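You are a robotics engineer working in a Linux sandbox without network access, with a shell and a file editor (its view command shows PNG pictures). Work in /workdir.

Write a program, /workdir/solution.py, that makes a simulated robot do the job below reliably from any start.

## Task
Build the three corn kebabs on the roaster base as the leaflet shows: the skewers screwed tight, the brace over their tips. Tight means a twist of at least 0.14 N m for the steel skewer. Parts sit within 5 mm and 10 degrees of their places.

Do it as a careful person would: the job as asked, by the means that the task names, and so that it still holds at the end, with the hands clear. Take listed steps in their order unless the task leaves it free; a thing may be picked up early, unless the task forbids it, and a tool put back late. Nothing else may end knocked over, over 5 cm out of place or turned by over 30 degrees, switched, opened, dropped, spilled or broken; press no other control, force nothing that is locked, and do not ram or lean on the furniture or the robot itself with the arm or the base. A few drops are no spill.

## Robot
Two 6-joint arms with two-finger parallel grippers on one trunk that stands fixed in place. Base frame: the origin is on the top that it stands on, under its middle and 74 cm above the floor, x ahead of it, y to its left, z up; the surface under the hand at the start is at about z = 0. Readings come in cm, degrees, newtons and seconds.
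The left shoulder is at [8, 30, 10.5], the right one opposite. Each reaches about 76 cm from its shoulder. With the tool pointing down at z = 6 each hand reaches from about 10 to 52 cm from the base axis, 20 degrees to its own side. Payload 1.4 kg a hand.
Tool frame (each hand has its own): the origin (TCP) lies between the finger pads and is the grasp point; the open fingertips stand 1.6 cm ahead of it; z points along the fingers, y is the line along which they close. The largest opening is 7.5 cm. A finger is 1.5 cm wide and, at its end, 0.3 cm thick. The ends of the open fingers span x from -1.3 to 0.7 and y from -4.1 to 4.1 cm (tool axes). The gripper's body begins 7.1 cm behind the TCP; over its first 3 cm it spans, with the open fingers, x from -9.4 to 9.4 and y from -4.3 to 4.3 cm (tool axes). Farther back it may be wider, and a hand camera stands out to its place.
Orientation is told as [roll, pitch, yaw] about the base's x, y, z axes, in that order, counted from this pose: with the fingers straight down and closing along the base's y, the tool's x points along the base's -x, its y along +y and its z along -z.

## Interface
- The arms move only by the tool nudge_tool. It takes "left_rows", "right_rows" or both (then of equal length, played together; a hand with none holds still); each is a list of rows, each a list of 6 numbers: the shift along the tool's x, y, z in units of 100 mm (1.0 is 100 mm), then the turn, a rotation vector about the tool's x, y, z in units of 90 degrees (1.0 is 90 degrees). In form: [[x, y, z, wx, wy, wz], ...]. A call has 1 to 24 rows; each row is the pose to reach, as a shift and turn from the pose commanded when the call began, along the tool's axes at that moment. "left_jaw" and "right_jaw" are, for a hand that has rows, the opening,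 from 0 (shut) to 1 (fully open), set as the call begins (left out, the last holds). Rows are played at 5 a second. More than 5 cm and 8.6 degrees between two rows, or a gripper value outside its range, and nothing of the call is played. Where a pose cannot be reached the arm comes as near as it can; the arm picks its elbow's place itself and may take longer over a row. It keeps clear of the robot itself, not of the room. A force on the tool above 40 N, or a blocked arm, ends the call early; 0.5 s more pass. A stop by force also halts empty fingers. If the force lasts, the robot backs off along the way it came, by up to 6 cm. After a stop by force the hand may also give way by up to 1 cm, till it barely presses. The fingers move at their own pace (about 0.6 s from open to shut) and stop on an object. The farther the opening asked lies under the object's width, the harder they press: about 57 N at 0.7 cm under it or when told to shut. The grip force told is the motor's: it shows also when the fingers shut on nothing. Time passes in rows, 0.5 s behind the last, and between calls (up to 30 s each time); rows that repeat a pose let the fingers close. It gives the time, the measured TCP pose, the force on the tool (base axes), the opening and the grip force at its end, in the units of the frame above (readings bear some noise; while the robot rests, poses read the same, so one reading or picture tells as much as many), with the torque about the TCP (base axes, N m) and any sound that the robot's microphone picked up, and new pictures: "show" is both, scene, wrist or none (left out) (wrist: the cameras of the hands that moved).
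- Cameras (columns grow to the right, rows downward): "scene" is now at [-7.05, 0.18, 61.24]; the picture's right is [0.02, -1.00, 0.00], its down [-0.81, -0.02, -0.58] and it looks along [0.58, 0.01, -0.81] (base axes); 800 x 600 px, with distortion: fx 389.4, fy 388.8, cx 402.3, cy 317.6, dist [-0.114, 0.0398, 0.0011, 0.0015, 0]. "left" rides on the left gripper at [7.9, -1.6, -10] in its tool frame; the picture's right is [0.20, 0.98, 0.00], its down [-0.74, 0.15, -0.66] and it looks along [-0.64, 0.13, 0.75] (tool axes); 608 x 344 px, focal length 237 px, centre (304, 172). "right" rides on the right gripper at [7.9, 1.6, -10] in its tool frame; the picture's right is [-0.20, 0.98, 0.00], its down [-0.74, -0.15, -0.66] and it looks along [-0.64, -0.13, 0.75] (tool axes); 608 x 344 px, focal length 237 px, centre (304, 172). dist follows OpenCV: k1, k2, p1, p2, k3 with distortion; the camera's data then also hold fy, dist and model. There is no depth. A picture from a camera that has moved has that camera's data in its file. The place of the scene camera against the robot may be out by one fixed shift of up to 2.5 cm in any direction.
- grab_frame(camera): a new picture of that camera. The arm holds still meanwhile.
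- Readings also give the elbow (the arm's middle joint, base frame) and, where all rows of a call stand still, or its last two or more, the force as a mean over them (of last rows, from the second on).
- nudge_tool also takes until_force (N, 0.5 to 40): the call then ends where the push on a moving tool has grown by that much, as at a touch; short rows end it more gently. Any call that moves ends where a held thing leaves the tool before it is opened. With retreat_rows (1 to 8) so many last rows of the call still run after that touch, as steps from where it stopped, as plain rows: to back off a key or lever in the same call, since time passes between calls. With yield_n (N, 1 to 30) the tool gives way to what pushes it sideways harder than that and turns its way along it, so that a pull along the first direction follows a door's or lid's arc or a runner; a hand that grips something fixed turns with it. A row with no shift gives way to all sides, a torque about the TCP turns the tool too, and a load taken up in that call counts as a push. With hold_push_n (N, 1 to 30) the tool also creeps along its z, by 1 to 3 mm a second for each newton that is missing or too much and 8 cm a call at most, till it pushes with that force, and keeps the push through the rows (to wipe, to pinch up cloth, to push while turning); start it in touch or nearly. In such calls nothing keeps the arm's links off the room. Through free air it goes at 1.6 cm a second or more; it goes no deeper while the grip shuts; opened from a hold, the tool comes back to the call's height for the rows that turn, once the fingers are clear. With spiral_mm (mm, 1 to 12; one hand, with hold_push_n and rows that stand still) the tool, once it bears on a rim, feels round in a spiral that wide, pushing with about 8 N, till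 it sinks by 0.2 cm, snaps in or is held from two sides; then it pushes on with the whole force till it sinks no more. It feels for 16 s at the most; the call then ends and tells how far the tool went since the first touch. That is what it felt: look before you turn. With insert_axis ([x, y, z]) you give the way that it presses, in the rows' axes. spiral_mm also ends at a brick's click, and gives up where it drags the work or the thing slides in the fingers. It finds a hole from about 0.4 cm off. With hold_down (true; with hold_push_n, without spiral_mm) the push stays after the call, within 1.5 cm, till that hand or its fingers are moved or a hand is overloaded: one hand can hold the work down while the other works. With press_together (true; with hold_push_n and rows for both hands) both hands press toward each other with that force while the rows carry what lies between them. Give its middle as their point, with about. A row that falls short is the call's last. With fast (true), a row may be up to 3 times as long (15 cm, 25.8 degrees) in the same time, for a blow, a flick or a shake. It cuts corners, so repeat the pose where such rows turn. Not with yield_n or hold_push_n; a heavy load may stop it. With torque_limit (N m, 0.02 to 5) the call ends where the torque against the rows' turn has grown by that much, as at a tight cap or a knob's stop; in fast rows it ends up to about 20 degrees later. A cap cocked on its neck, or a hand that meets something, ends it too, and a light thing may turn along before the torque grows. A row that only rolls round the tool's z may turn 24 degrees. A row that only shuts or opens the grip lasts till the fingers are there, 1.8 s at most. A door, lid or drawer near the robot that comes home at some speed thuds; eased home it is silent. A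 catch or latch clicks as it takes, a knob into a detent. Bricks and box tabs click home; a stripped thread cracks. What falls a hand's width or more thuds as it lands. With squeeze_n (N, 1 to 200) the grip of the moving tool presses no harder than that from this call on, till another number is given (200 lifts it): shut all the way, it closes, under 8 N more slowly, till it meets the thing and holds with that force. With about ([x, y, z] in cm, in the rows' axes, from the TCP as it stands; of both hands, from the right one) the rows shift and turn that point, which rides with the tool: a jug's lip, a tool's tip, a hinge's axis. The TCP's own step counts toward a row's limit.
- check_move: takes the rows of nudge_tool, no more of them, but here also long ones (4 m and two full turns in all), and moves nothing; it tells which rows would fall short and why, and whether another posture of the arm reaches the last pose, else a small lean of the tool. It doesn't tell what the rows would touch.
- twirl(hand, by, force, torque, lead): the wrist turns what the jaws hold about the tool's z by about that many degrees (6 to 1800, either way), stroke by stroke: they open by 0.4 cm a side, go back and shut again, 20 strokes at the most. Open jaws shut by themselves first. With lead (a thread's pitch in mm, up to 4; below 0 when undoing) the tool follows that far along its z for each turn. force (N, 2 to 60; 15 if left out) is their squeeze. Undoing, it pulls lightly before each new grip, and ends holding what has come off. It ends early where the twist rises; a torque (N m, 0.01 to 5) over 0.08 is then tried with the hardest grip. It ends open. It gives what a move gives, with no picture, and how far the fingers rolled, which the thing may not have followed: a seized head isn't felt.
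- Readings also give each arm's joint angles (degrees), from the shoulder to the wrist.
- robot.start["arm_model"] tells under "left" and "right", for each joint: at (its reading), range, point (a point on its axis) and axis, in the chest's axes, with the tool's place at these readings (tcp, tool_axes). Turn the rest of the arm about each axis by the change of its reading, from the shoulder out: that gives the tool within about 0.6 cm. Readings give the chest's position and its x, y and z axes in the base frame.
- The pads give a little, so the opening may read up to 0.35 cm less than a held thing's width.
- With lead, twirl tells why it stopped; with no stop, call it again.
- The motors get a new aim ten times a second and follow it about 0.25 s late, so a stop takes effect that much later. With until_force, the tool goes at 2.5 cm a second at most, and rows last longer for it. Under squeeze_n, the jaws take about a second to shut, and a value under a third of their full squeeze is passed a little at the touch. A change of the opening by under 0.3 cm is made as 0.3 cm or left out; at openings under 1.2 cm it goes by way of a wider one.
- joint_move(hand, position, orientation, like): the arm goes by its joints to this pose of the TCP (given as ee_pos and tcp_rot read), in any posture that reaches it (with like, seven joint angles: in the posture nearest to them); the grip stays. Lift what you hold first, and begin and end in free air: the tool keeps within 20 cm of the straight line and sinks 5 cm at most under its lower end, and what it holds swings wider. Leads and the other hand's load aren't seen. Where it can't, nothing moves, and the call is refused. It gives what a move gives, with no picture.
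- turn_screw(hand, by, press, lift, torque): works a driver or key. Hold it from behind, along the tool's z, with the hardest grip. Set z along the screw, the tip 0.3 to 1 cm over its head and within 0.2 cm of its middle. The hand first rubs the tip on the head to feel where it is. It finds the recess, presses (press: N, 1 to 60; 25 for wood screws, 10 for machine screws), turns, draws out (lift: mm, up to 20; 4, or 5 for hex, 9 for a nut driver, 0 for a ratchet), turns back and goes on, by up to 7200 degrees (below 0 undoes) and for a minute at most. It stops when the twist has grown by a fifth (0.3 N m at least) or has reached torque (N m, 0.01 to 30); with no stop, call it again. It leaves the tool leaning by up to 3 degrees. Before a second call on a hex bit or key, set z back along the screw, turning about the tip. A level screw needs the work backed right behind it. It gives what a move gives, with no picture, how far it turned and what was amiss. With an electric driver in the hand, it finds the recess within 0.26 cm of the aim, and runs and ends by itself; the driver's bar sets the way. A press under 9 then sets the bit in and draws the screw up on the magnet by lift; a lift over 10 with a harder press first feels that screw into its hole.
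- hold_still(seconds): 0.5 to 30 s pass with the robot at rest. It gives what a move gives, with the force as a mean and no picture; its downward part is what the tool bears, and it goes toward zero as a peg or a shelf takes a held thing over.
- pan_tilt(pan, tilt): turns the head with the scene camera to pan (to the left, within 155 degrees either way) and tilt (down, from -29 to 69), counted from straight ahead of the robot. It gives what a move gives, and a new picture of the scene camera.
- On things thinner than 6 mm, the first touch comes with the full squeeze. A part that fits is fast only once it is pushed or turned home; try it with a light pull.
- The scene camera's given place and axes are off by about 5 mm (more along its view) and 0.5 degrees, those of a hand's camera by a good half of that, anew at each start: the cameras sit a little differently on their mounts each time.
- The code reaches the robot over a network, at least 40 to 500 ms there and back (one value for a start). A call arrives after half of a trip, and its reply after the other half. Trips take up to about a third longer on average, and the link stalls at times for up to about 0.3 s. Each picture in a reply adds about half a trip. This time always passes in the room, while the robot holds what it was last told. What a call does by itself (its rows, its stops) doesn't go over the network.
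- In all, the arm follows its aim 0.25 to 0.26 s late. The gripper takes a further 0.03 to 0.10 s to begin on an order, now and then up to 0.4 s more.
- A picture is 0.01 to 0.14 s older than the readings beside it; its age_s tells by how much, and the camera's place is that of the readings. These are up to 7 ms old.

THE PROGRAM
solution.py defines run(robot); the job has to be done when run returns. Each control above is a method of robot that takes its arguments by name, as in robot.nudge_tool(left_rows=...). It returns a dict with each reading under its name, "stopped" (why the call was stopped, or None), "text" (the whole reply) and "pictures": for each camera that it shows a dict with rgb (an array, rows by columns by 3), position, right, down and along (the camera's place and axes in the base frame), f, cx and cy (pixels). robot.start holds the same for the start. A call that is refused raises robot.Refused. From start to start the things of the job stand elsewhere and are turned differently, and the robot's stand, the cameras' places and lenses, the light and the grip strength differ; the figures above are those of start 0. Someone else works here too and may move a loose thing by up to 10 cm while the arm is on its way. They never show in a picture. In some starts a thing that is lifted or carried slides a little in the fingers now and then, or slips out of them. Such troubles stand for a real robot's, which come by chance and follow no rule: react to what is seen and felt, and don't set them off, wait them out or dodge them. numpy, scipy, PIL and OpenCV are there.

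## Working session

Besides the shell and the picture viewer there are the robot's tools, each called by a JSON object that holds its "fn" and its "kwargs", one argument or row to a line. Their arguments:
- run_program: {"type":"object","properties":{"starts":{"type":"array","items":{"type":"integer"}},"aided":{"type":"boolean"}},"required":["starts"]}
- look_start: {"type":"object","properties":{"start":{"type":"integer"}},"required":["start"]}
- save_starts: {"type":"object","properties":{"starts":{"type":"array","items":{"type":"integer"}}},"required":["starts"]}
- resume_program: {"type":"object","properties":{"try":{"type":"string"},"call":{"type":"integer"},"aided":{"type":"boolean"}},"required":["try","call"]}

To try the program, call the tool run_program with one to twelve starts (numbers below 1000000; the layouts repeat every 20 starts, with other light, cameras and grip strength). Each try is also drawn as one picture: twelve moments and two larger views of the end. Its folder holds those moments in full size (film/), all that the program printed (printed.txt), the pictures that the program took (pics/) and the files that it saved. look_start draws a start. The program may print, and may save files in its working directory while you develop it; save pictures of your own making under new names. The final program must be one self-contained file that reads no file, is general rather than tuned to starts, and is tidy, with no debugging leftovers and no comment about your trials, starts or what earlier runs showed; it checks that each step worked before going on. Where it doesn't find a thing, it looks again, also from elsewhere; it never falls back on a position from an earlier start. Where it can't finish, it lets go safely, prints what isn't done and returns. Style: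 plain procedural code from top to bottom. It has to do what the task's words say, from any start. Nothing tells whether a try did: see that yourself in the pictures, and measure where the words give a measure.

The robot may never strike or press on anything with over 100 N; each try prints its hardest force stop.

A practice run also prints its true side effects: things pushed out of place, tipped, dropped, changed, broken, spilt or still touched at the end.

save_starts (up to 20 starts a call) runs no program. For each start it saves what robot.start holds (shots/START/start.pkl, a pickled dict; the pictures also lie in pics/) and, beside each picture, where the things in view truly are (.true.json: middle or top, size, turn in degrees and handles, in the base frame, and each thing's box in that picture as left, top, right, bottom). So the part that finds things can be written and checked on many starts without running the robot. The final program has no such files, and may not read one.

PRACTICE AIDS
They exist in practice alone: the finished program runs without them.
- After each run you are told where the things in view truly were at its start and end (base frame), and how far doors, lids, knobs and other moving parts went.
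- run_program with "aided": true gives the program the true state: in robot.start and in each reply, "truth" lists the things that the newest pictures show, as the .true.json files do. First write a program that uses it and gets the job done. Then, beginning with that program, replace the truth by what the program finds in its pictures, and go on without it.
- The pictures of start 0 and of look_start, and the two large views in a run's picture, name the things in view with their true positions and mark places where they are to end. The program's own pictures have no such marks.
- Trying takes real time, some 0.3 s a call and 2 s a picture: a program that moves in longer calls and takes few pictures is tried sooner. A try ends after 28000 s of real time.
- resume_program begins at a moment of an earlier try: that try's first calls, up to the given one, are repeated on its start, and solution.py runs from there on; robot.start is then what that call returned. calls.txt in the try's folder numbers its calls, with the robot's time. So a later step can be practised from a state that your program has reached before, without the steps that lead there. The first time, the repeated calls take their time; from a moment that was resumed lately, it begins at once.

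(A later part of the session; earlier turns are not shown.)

```bash
cd /workdir && ls && ls w src && wc src/*.py
```

```text
pics
runs
shots
solution.py
src
start0
w
src:
a_kin.py
b_view.py
c_cal.py
d_move.py
e_shapes.py
f_find.py
g_room.py
h_survey.py
i_plan.py
j_act.py
z_run.py

w:
a.txt
a1.txt
a2.txt
all.txt
b.txt
ba.py
build.py
cal
cal1.py
dev.py
devlog.py
drop.py
dump1.py
e1.py
e10.py
e11.py
e16.py
e2.py
e20.py
e21.py
e3.py
e5.py
e6.py
e7.py
e8.py
efit.py
fault0.pkl
fing.py
fit.py
geo.py
geo2.py
hd.py
kin0.py
lag.py
lag2.py
leaf0.png
lib0.py
ly0.py
ly1.py
ly2.py
m0.png
m1.png
m2.png
m3.png
m4.png
mm.py
mont.py
o.png
o0.png
o9.png
ovs.py
p1.py
p2.py
pic.py
presses.pkl
q1.py
r017_start0.pkl
r017_start1.pkl
rp.py
s13.py
sfm.py
src_015
src_017
src_019
st1.py
st2.py
st3.py
sub.py
t.py
t10.py
t2.py
t20.py
t21.py
t22.py
t23.py
t24.py
t25.py
t26.py
t27.py
t28.py
t29.py
t3.py
t30.py
t31.py
t32.py
t33.py
t34.py
t35.py
t36.py
t37.py
t38.py
t39.py
t4.py
t40.py
t41.py
t42.py
t43.py
t5.py
t6.py
t7.py
t8.py
t9.py
tr.sh
  147   787  5434 src/a_kin.py
  234  1582 12109 src/b_view.py
  135   957  8210 src/c_cal.py
  143   713  5719 src/d_move.py
  119   677  4753 src/e_shapes.py
  328  2217 16831 src/f_find.py
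  189  1148  8869 src/g_room.py
   59   347  2581 src/h_survey.py
  200  1479 10739 src/i_plan.py
  326  2048 15252 src/j_act.py
   81   356  3048 src/z_run.py
 1961 12311 93545 total
```

```bash
cd /workdir && cat src/j_act.py src/z_run.py
```

```text
# ---------------------------------------------------------------- seeing what a hand holds
# A slip is how a held part has moved since it was gripped: shifted across the fingers, along their
# closing line and along its own axis, and turned about these three through the pads.

SLIP_SPREAD = np.array([0.05, 0.08, 1, 2, 10, 3])


def hole_shows(view, kind, x):
    """Up to 0.2, by how much darker than its surroundings the picture is where a round at x has its hole."""
    if kind not in ROUNDS:
        return 0.0
    axis = axis_of(x)
    face = x[:3] + axis * ROUNDS[kind][1] * ((view.eye - x[:3]) @ axis > 0)
    bright = sample(view.image, project(view, np.vstack([face, rim(face, axis, 0.85, view.eye, count=4)]))).max(1)
    return 0.7 * float(np.clip(1 - bright[0] / (bright[1:].min() + 1), 0, 0.3))


def sight(view, kind, x, reach=0.5):
    """The place of a part that stands at about x, as one picture has it; None if it is not there."""
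    found, _ = search([view], SHAPES[kind], x, lattice((reach, 0.1), (reach, 0.1), 0, 0, 0, 0))
    lean = 1 if kind == "skewer" else 2
    found, share = fit([view], SHAPES[kind], found, [0.2, 0.2, 0.02, lean, lean, 3 * (kind == "brace")], (3, 2, 1.5))
    note("    sight", kind, "n", S.robot.n, found - x, "share", share, hole_shows(view, kind, found), true_of(kind, found))  #dev
    show([view], SHAPES[kind], found)  #dev
    return found if share + hole_shows(view, kind, found) > (0.58 if kind in ROUNDS else 0.5) else None


def holds(hand):
    return S.held[hand] is not None and opening(hand) > max(S.held[hand].girth - 1.2, 0.2)


def held_place(hand, slip):
    """The place of the held part if it has slipped so."""
    (point, axes), (offset, tool) = pose(hand), S.held[hand].gripped
    own, pad = axes @ tool.T, point + axes @ PAD
    frame = np.transpose([np.cross(axes[:, 1], own[:, 2]), axes[:, 1], own[:, 2]])
    swing = turn(frame @ slip[3:6])
    return place_of(pad + swing @ (point - own @ offset - pad + frame @ slip[:3]), swing @ own)


def grasp_on(hand, x):
    point, axes = pose(hand)
    return axes_of(x).T @ (point - x[:3]), axes_of(x).T @ axes


def on_held(view, part):
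    """The picture for fitting the held part. In its own hand's picture a round lies in front of the fingers."""
    in_front = view.name != "scene" and part.kind in ROUNDS
    return variant(view, free=view.frame if in_front else view.free, of_base=False)


def round_held(view, part, x):
    """The picture without the held part."""
    view, spheres = variant(view, of_base=True), balls_of(SimpleNamespace(kind=part.kind, x=x))
    for centre, radius in zip(spheres[:, :3], spheres[:, 3]):
        hide(view, rim(centre, view.axes[:, 2], radius + 0.25, view.eye + UP))
    return view


def see_held(hand, view):
    """Measures how the held part sits in the fingers; gives its place."""
    part = S.held[hand]
    if not holds(hand):
        raise Trouble(f"the {part.kind} has slipped out of the fingers")
    view = on_held(view, part)

    def shape(slip, view):
        return SHAPES[part.kind](held_place(hand, slip), view)

    tries = [search([view], shape, np.r_[part.slip[:2], down, 0, angle, 0], lattice(0, 0, (0.3, 0.06), 0, (3, 0.75), 0), 1.5)
             for down in np.arange(-2.4, 1, 0.6) + part.slip[2] / 2 for angle in range(-24, 25, 6)]
    guesses = [part.slip, np.zeros(6)] + [guess for guess, _ in sorted(tries, key=lambda found: -found[1])[:3]]
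    fits = [fit([view], shape, guess, SLIP_SPREAD, prior=np.zeros(6)) for guess in guesses]
    scores = [share + hole_shows(view, part.kind, held_place(hand, slip)) - 0.1 * min(abs(slip[2] - part.slip[2]), 0.6)
              for slip, share in fits]
    part.slip = fits[np.argmax(scores)][0]
    x = held_place(hand, part.slip)
    note("    held", part.kind, "n", S.robot.n, "slip", part.slip, "share", fits[np.argmax(scores)][1], np.array(scores), "at", x, true_of(part.kind, x))  #dev
    show([view], shape, part.slip)  #dev
    part.grasp = grasp_on(hand, x)
    return x


def follow_base(views, guess):
    """Takes a new place of the base if the pictures clearly have it there rather than at the old one."""
    _, before = fit(views, base_shape, S.base, [0.05, 0.05, 0, 0, 0, 0.4], (1.5, 1.5))
    base, share = fit(views, base_shape, np.r_[guess[:2], S.base[2:5], guess[5]], [0.3, 0.3, 0, 0, 0, 3])
    note("    base", base - S.base, before, share)  #dev
    if share > max(before + 0.17, 0.35) and norm(studs(base) - studs(S.base)) > 0.55:
        note("    BASE MOVED")  #dev
        S.base = base
    elif max(before, share - 0.1) < 0.2:
        raise Trouble("the base is not where it was")


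def see_site(hand, k):
    """The held part's place, and the top and yaw of its site as the arm's readings have them.
    The pictures of hand and head are fitted together; if the base has shifted, that is noted."""
    part, wrist, scene = S.held[hand], look(hand), look("scene")
    x = see_held(hand, wrist)
    views = [on_held(wrist, part), on_held(scene, part), round_held(wrist, part, x), round_held(scene, part, x)]
    base, _ = search(views[2:], base_shape, S.base, lattice((1.2, 0.2), (1.2, 0.2), 0, 0, 0, (8, 2)), 1.5)
    follow_base(views[2:], base)

    def shape(p, view):
        drift, shift = np.r_[p[6:9], 0, 0, 0], np.r_[p[9:11], 0, 0, 0, p[11]]
        if view.of_base:
            return base_shape(S.base + shift - drift * (view.name == hand), view)
        return SHAPES[part.kind](held_place(hand, p) + drift * (view.name != hand), view)

    p, _ = fit(views, shape, np.r_[part.slip, np.zeros(6)], np.r_[SLIP_SPREAD, [0.1] * 5, 0.7], prior=np.zeros(12))
    shares = [fit([view], shape, p, np.eye(12)[0] * 1e-3, (1.5,))[1] for view in views]  #dev
    x = held_place(hand, p)
    part.slip, part.grasp = p[:6], grasp_on(hand, x)
    top = S.base[:3] + np.r_[p[9:11], 0] - p[6:9] + about(2, p[11]) @ (site_for(part.kind, k).top - S.base[:3])
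    note("    site", p, "shares", np.array(shares), "off", x[:3] - top)  #dev
    show(views, shape, p)  #dev
    return x, top, S.base[5] + p[11]


# ---------------------------------------------------------------- taking parts and putting them on

SQUEEZE = {"skewer": 200, "brace": 40, **{kind: 6 for kind in ROUNDS}}
LOW_HOVER = 0.45
AIMS = [(0, 0), (-0.2, 0.22), (-0.2, -0.22), (-0.3, 0), (0.15, 0.25), (0.15, -0.25), (0.3, 0)]  # outward and sideways
PRESS = 1.0  # how far below a site's top a part is sent; the soft arm turns that into a light push


def bring(hand, point, axes, **options):
    """Takes the held part along a straight line to a pose."""
    offset, tool = S.held[hand].grasp
    return move(hand, point + axes @ offset, axes @ tool, **options)


def take(pick):
    """Grips a part and lifts it."""
    hand, part = pick.hand, pick.part
    note("take", part.kind, hand, pick.x, "pitch", round(np.degrees(np.arccos(-pick.grasp[1][2, 2]))), "n", S.robot.n, "t", S.reply["time"])  #dev
    travel(hand, pick.entry, pick.width)
    x = sight(look(hand), part.kind, pick.x)
    S.failed.append(pick.q)
    if x is None:
        raise Trouble(f"the {part.kind} is not where it was")
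    axes = axes_of(np.r_[pick.x[:5], x[5]])
    point = x[:3] + axes @ pick.grasp[0]
    stopped = move(hand, point + 0.7 * unit(goal(hand)[0] - point), axes @ pick.grasp[1], step=1.2)
    stopped = stopped or move(hand, point, step=1)
    if stopped or norm(pose(hand)[0] - point) > 0.9:
        raise Trouble(f"the {hand} hand is held up on its way to the {part.kind}")
    settle(hand, 0.13)
    width, part.girth = grip(hand, 0, SQUEEZE[part.kind], 8), girth(part.kind, pick.grasp)
    note("    width", width)  #dev
    if not max(part.girth - 0.6, 0.15) < width < part.girth + 0.4:
        raise Trouble(f"the fingers have not got the {part.kind}")
    S.failed.pop()
    S.held[hand], S.loose = part, [other for other in S.loose if other is not part]
    across = pose(hand)[1][:, 1]
    part.slip = np.zeros(6)
    part.gripped = grasp_on(hand, x + np.r_[across * (across @ (pose(hand)[0] - x[:3] - axes @ pick.grasp[0])), 0, 0, 0])
    see_held(hand, look(hand))
    move(hand, goal(hand)[0] + LIFT * UP, step=1)
    see_held(hand, look(hand))


def line_up(hand, k, aim):
    """Brings the held part to just over its site, off by the aim; gives the site's top.
    A nut that touches its stud slides outward as the wrist gives way, so it starts a little inward."""
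    inward = 0.2 * (S.held[hand].kind == "skewer")
    hover = about(2, bearing(pose(hand)[1][:, 2])) @ [aim[0] - inward, aim[1], LOW_HOVER]
    for count in range(4):
        x, top, yaw = see_site(hand, k)
        axes = about(2, x[5] + (wrap(yaw - x[5], 120) if S.held[hand].kind == "brace" else 0))
        miss = x[:3] - top - hover
        if count and norm(miss * [1, 1, 0.4]) < 0.15 and norm(turn_of(axes.T @ axes_of(x))) < 1.5:
            break
        if miss[2] < -0.2 or miss[2] < 0.6 and norm(miss[:2]) > 0.6:
            move(hand, goal(hand)[0] + (HOVER - LOW_HOVER - miss[2]) * UP, step=1)
        bring(hand, top + hover, axes, step=0.8)
        offset, tool = S.held[hand].grasp
        settle(hand, 0.1, -tool.T @ offset)
    return top


def depth(hand, top):
    return top[2] - held_place(hand, S.held[hand].slip)[2]


def has_sunk(hand, top):
    """Whether the held part has gone onto its site, by the readings and by a picture."""
    note("    press", held_place(hand, S.held[hand].slip)[:3] - top, force(hand))  #dev
    if depth(hand, top) < 0.55:
        return False
    miss = see_held(hand, look(hand))[:3] - top
    return miss[2] < -0.5 and norm(miss[:2]) < 0.7


def feel_in(hand, top):
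    """Presses the held part lightly on its site; if it only begins to go on, it is moved round in growing circles."""
    move(hand, goal(hand)[0] - (LOW_HOVER + PRESS) * UP, step=0.4)
    (centre, axes), radii = goal(hand), (0.05, 0.17, 0.27, 0.35)
    if has_sunk(hand, top):
        return True
    for inner, outer in zip(radii, radii[1:]) if depth(hand, top) > 0.2 else ():
        points = centre + np.linspace(inner, outer, 17)[:, None] * arc(1, 0, 360, 17)
        follow(hand, [joints_for(hand, point, axes) for point in points], step=0.22)
        if has_sunk(hand, top):
            move(hand, centre, step=0.3)
            return True
    move(hand, centre + (PRESS + HOVER) * UP, step=0.8)
    return False


def let_go(hand):
    grip(hand, S.held[hand].girth + 1.2, rows=3)
    S.held[hand] = None


def leave(hand):
    """Draws the open hand away."""
    way_out = way_in(hand, S.goal[hand], opening(hand), obstacles(hand))
    if way_out is None:
        note("    no way out")  #dev
        follow(hand, rising(hand, *goal(hand), goal(hand)[0][2] + 5), step=1.2)
    else:
        move(hand, *true_pose(hand, way_out), step=1.5)


def mount(hand, k):
    """Puts the held part on at stud k."""
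    part = S.held[hand]
    site = site_for(part.kind, k)
    plan = plan_mount(hand, part.kind, part.grasp, site)
    if plan is None:
        raise Trouble(f"the {part.kind} cannot be put on as it is held")
    note("mount", part.kind, k, site.top, "low", plan.low, "n", S.robot.n)  #dev
    hovers = [posture(hand, site.top + height * UP, plan.axes, part.grasp) for height in (3, 2.2, HOVER)]
    travel(hand, next(q for q in hovers if joint_room(q) > 2))
    if not any(feel_in(hand, line_up(hand, k, aim)) for aim in AIMS):
        raise Trouble(f"the {part.kind} does not go on")
    if part.kind != "skewer":
        move(hand, goal(hand)[0] - (site.top[2] - PRESS - plan.low) * UP, step=0.8)
    note("    low", held_place(hand, part.slip), force(hand))  #dev
    x = seat(part.kind, k, S.stacks[k]) + np.r_[0.25 * (part.kind == "skewer") * UP, 0, 0, 0]
    S.stacks[k] = S.stacks[k] + [part.kind]
    let_go(hand)
    seen = sight(look(hand), part.kind, x) is not None
    leave(hand)
    if not seen and sight(look(hand), part.kind, x) is None:
        raise Trouble(f"the {part.kind} is not seen in its place")


def put_down(hand, x):
    part = S.held[hand]
    note("put down", part.kind, x, "n", S.robot.n)  #dev
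    travel(hand, posture(hand, x[:3] + 4 * UP, axes_of(x), part.grasp))
    see_held(hand, look(hand))
    bring(hand, x[:3] + 0.6 * UP, axes_of(x), step=1.2)
    settle(hand, 0.15)
    bring(hand, x[:3] - 0.1 * UP, axes_of(x), step=0.5)
    part.x = x
    S.loose.append(part)
    let_go(hand)
    leave(hand)
    found = sight(look(hand), part.kind, x, 1.0)
    part.x = x if found is None else found


def fetch(kind, k):
    """Takes a part of this kind so that it can go on at stud k, if need be by way of a free spot; gives the hand."""
    site = site_for(kind, k)
    parts = sorted([part for part in S.loose if part.kind == kind], key=lambda part: norm(part.x[:3] - S.base[:3]))
    for _ in range(3):
        for part in parts:
            pick = plan_direct(part, site)
            if pick:
                take(pick)
                return pick.hand
        relay = next(filter(None, (plan_relay(part, site) or plan_rescue(part, site) for part in parts)), None)
        if relay is None:
            break
        take(relay[0])
        put_down(relay[0].hand, relay[1])
    raise Trouble(f"no {kind} is found within reach")


# ---------------------------------------------------------------- screwing a skewer tight

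def turn_skewer(plan, degrees, squeeze, **options):
    """Turns a skewer clockwise stroke by stroke, by so many degrees or till the twist has stopped two
    strokes in a row; tells whether it has."""
    hand, path, stops = plan.hand, plan.path, 0
    note("turn", hand, plan.yaws[[0, -1]], "n", S.robot.n, "t", S.reply["time"])  #dev
    travel(hand, plan.entry, plan.width + PLAY)
    move(hand, *true_pose(hand, path[plan.door]), step=1.2)
    at = plan.door
    while degrees > 0 and stops < 2:
        follow(hand, path[at::-1])
        settle(hand, 0.12)
        if abs(grip(hand, 0, squeeze, 5) - plan.width) > 0.3:
            note("    width", opening(hand))  #dev
            raise Trouble("the fingers have not got the skewer")
        held = opening(hand)  #dev
        stopped = follow(hand, path, **options)
        if stopped and "torque" not in stopped:
            raise Trouble(f"the {hand} hand was stopped in turning the skewer: {stopped}")
        stops, degrees = stops + 1 if stopped else 0, degrees - 5 * (len(path) - 1)
        at = int(np.argmin([norm(q - S.goal[hand]) for q in path]))
        note("    stroke", held, bool(stopped), 5 * at, torque(hand), force(hand))  #dev
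        grip(hand, plan.width + PLAY, rows=2)
    follow(hand, path[at:plan.door] + path[at:plan.door:-1] + [path[plan.door]])
    move(hand, *true_pose(hand, plan.entry), step=1.5)
    return stops == 2


def screw(k):
    """Spins the skewer down by its rod, then tightens it by its nut."""
    foot = seat("skewer", k, [])[:3]
    spin = plan_strokes(foot, 11, (0, 15, 30), 2 * ROD, 40)
    tighten = plan_strokes(foot, 1.55, (-22, -30), 2 * NUT_RADIUS - 0.1, 20)
    if spin is None or tighten is None:
        raise Trouble("there is no room for turning the skewer")
    turn_skewer(spin, 1150, 30, step=2)
    if not turn_skewer(tighten, 1300, 40, step=0.5, torque_limit=0.2):
        raise Trouble("the skewer does not get tight")
    rest(tighten.hand)

# ---------------------------------------------------------------- the job

def clear_hands():
    """Sets down what a hand still holds, and takes both hands to rest."""
    for hand in HANDS:
        part = S.held[hand]
        if holds(hand):
            places = (x for above in (0, 0.8) for spot in islice(free_spots(part), 60)
                      for x in plan_put(hand, part, part.grasp, spot + above * UP))
            x = next(places, None)
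            if x is None:
                raise Trouble(f"there is no place to set the {part.kind} down")
            put_down(hand, x)
        elif distance(S.goal[hand], stance(hand, *REST)) > 1:
            S.held[hand] = None
            grip(hand, opening(hand) + 1, rows=3)
            leave(hand)
        rest(hand)


def take_stock(kind, k, below):
    """Finds the base and the loose parts anew, and whether the part that was being put on is on."""
    views = survey_again()
    S.stacks[k] = below
    guess = find_base(views)
    guess = S.base if guess is None else guess
    follow_base(nearest_views(views, guess[:3] + RIM_TOP * UP, 10), guess)
    x = seat(kind, k, below)
    found = part_at(nearest_views(views, x[:3] + UP), kind, x)
    note("stock", kind, found.x - x, found.likeness, S.base)  #dev
    if found.likeness > 0.95 and norm(found.x[:3] - x[:3]) < 0.6:
        S.stacks[k] = below + [kind]
    S.loose = find_parts(views)
    note("    loose", [(part.kind, part.x) for part in S.loose])  #dev


def put_on(kind, k):
    """Puts a part on at stud k; after any trouble it looks over the table and begins again."""
    below = S.stacks[k]
    for attempt in range(6):
        try:
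            if attempt:
                clear_hands()
                take_stock(kind, k, below)
            if S.stacks[k] == below:
                mount(fetch(kind, k), k)
            if kind == "skewer":
                screw(k)
            return
        except (Trouble, S.robot.Refused) as trouble:
            note("TROUBLE", trouble, "n", S.robot.n, "t", S.reply["time"])  #dev
            last = trouble
    raise Trouble(last)


def learn_table():
    """Calibrates the robot and finds all things, from a second survey if the first one does not do."""
    for _ in range(2):
        views = survey()
        if calibrate(views) and map_table(views):
            return
    raise Trouble("the roaster base is not found")


def run(robot):
    begin(robot)
    left = [kind for kind in ("skewer", *LAYERS) for _ in range(3)] + ["brace"]
    try:
        learn_table()
        order = cycle(np.argsort(-np.linalg.norm(studs(S.base) - shoulder("right"), axis=1)))
        while left:
            put_on(left[0], next(order))
            left.pop(0)
    except (Trouble, robot.Refused) as trouble:
        print(f"Not done, because {trouble}. Still to be put on: {', '.join(left)}.")
    try:
        clear_hands()
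    except (Trouble, robot.Refused) as trouble:
        print(f"The hands are not back at rest, because {trouble}.")
    note("DONE t", S.reply["time"], left)  #dev
```

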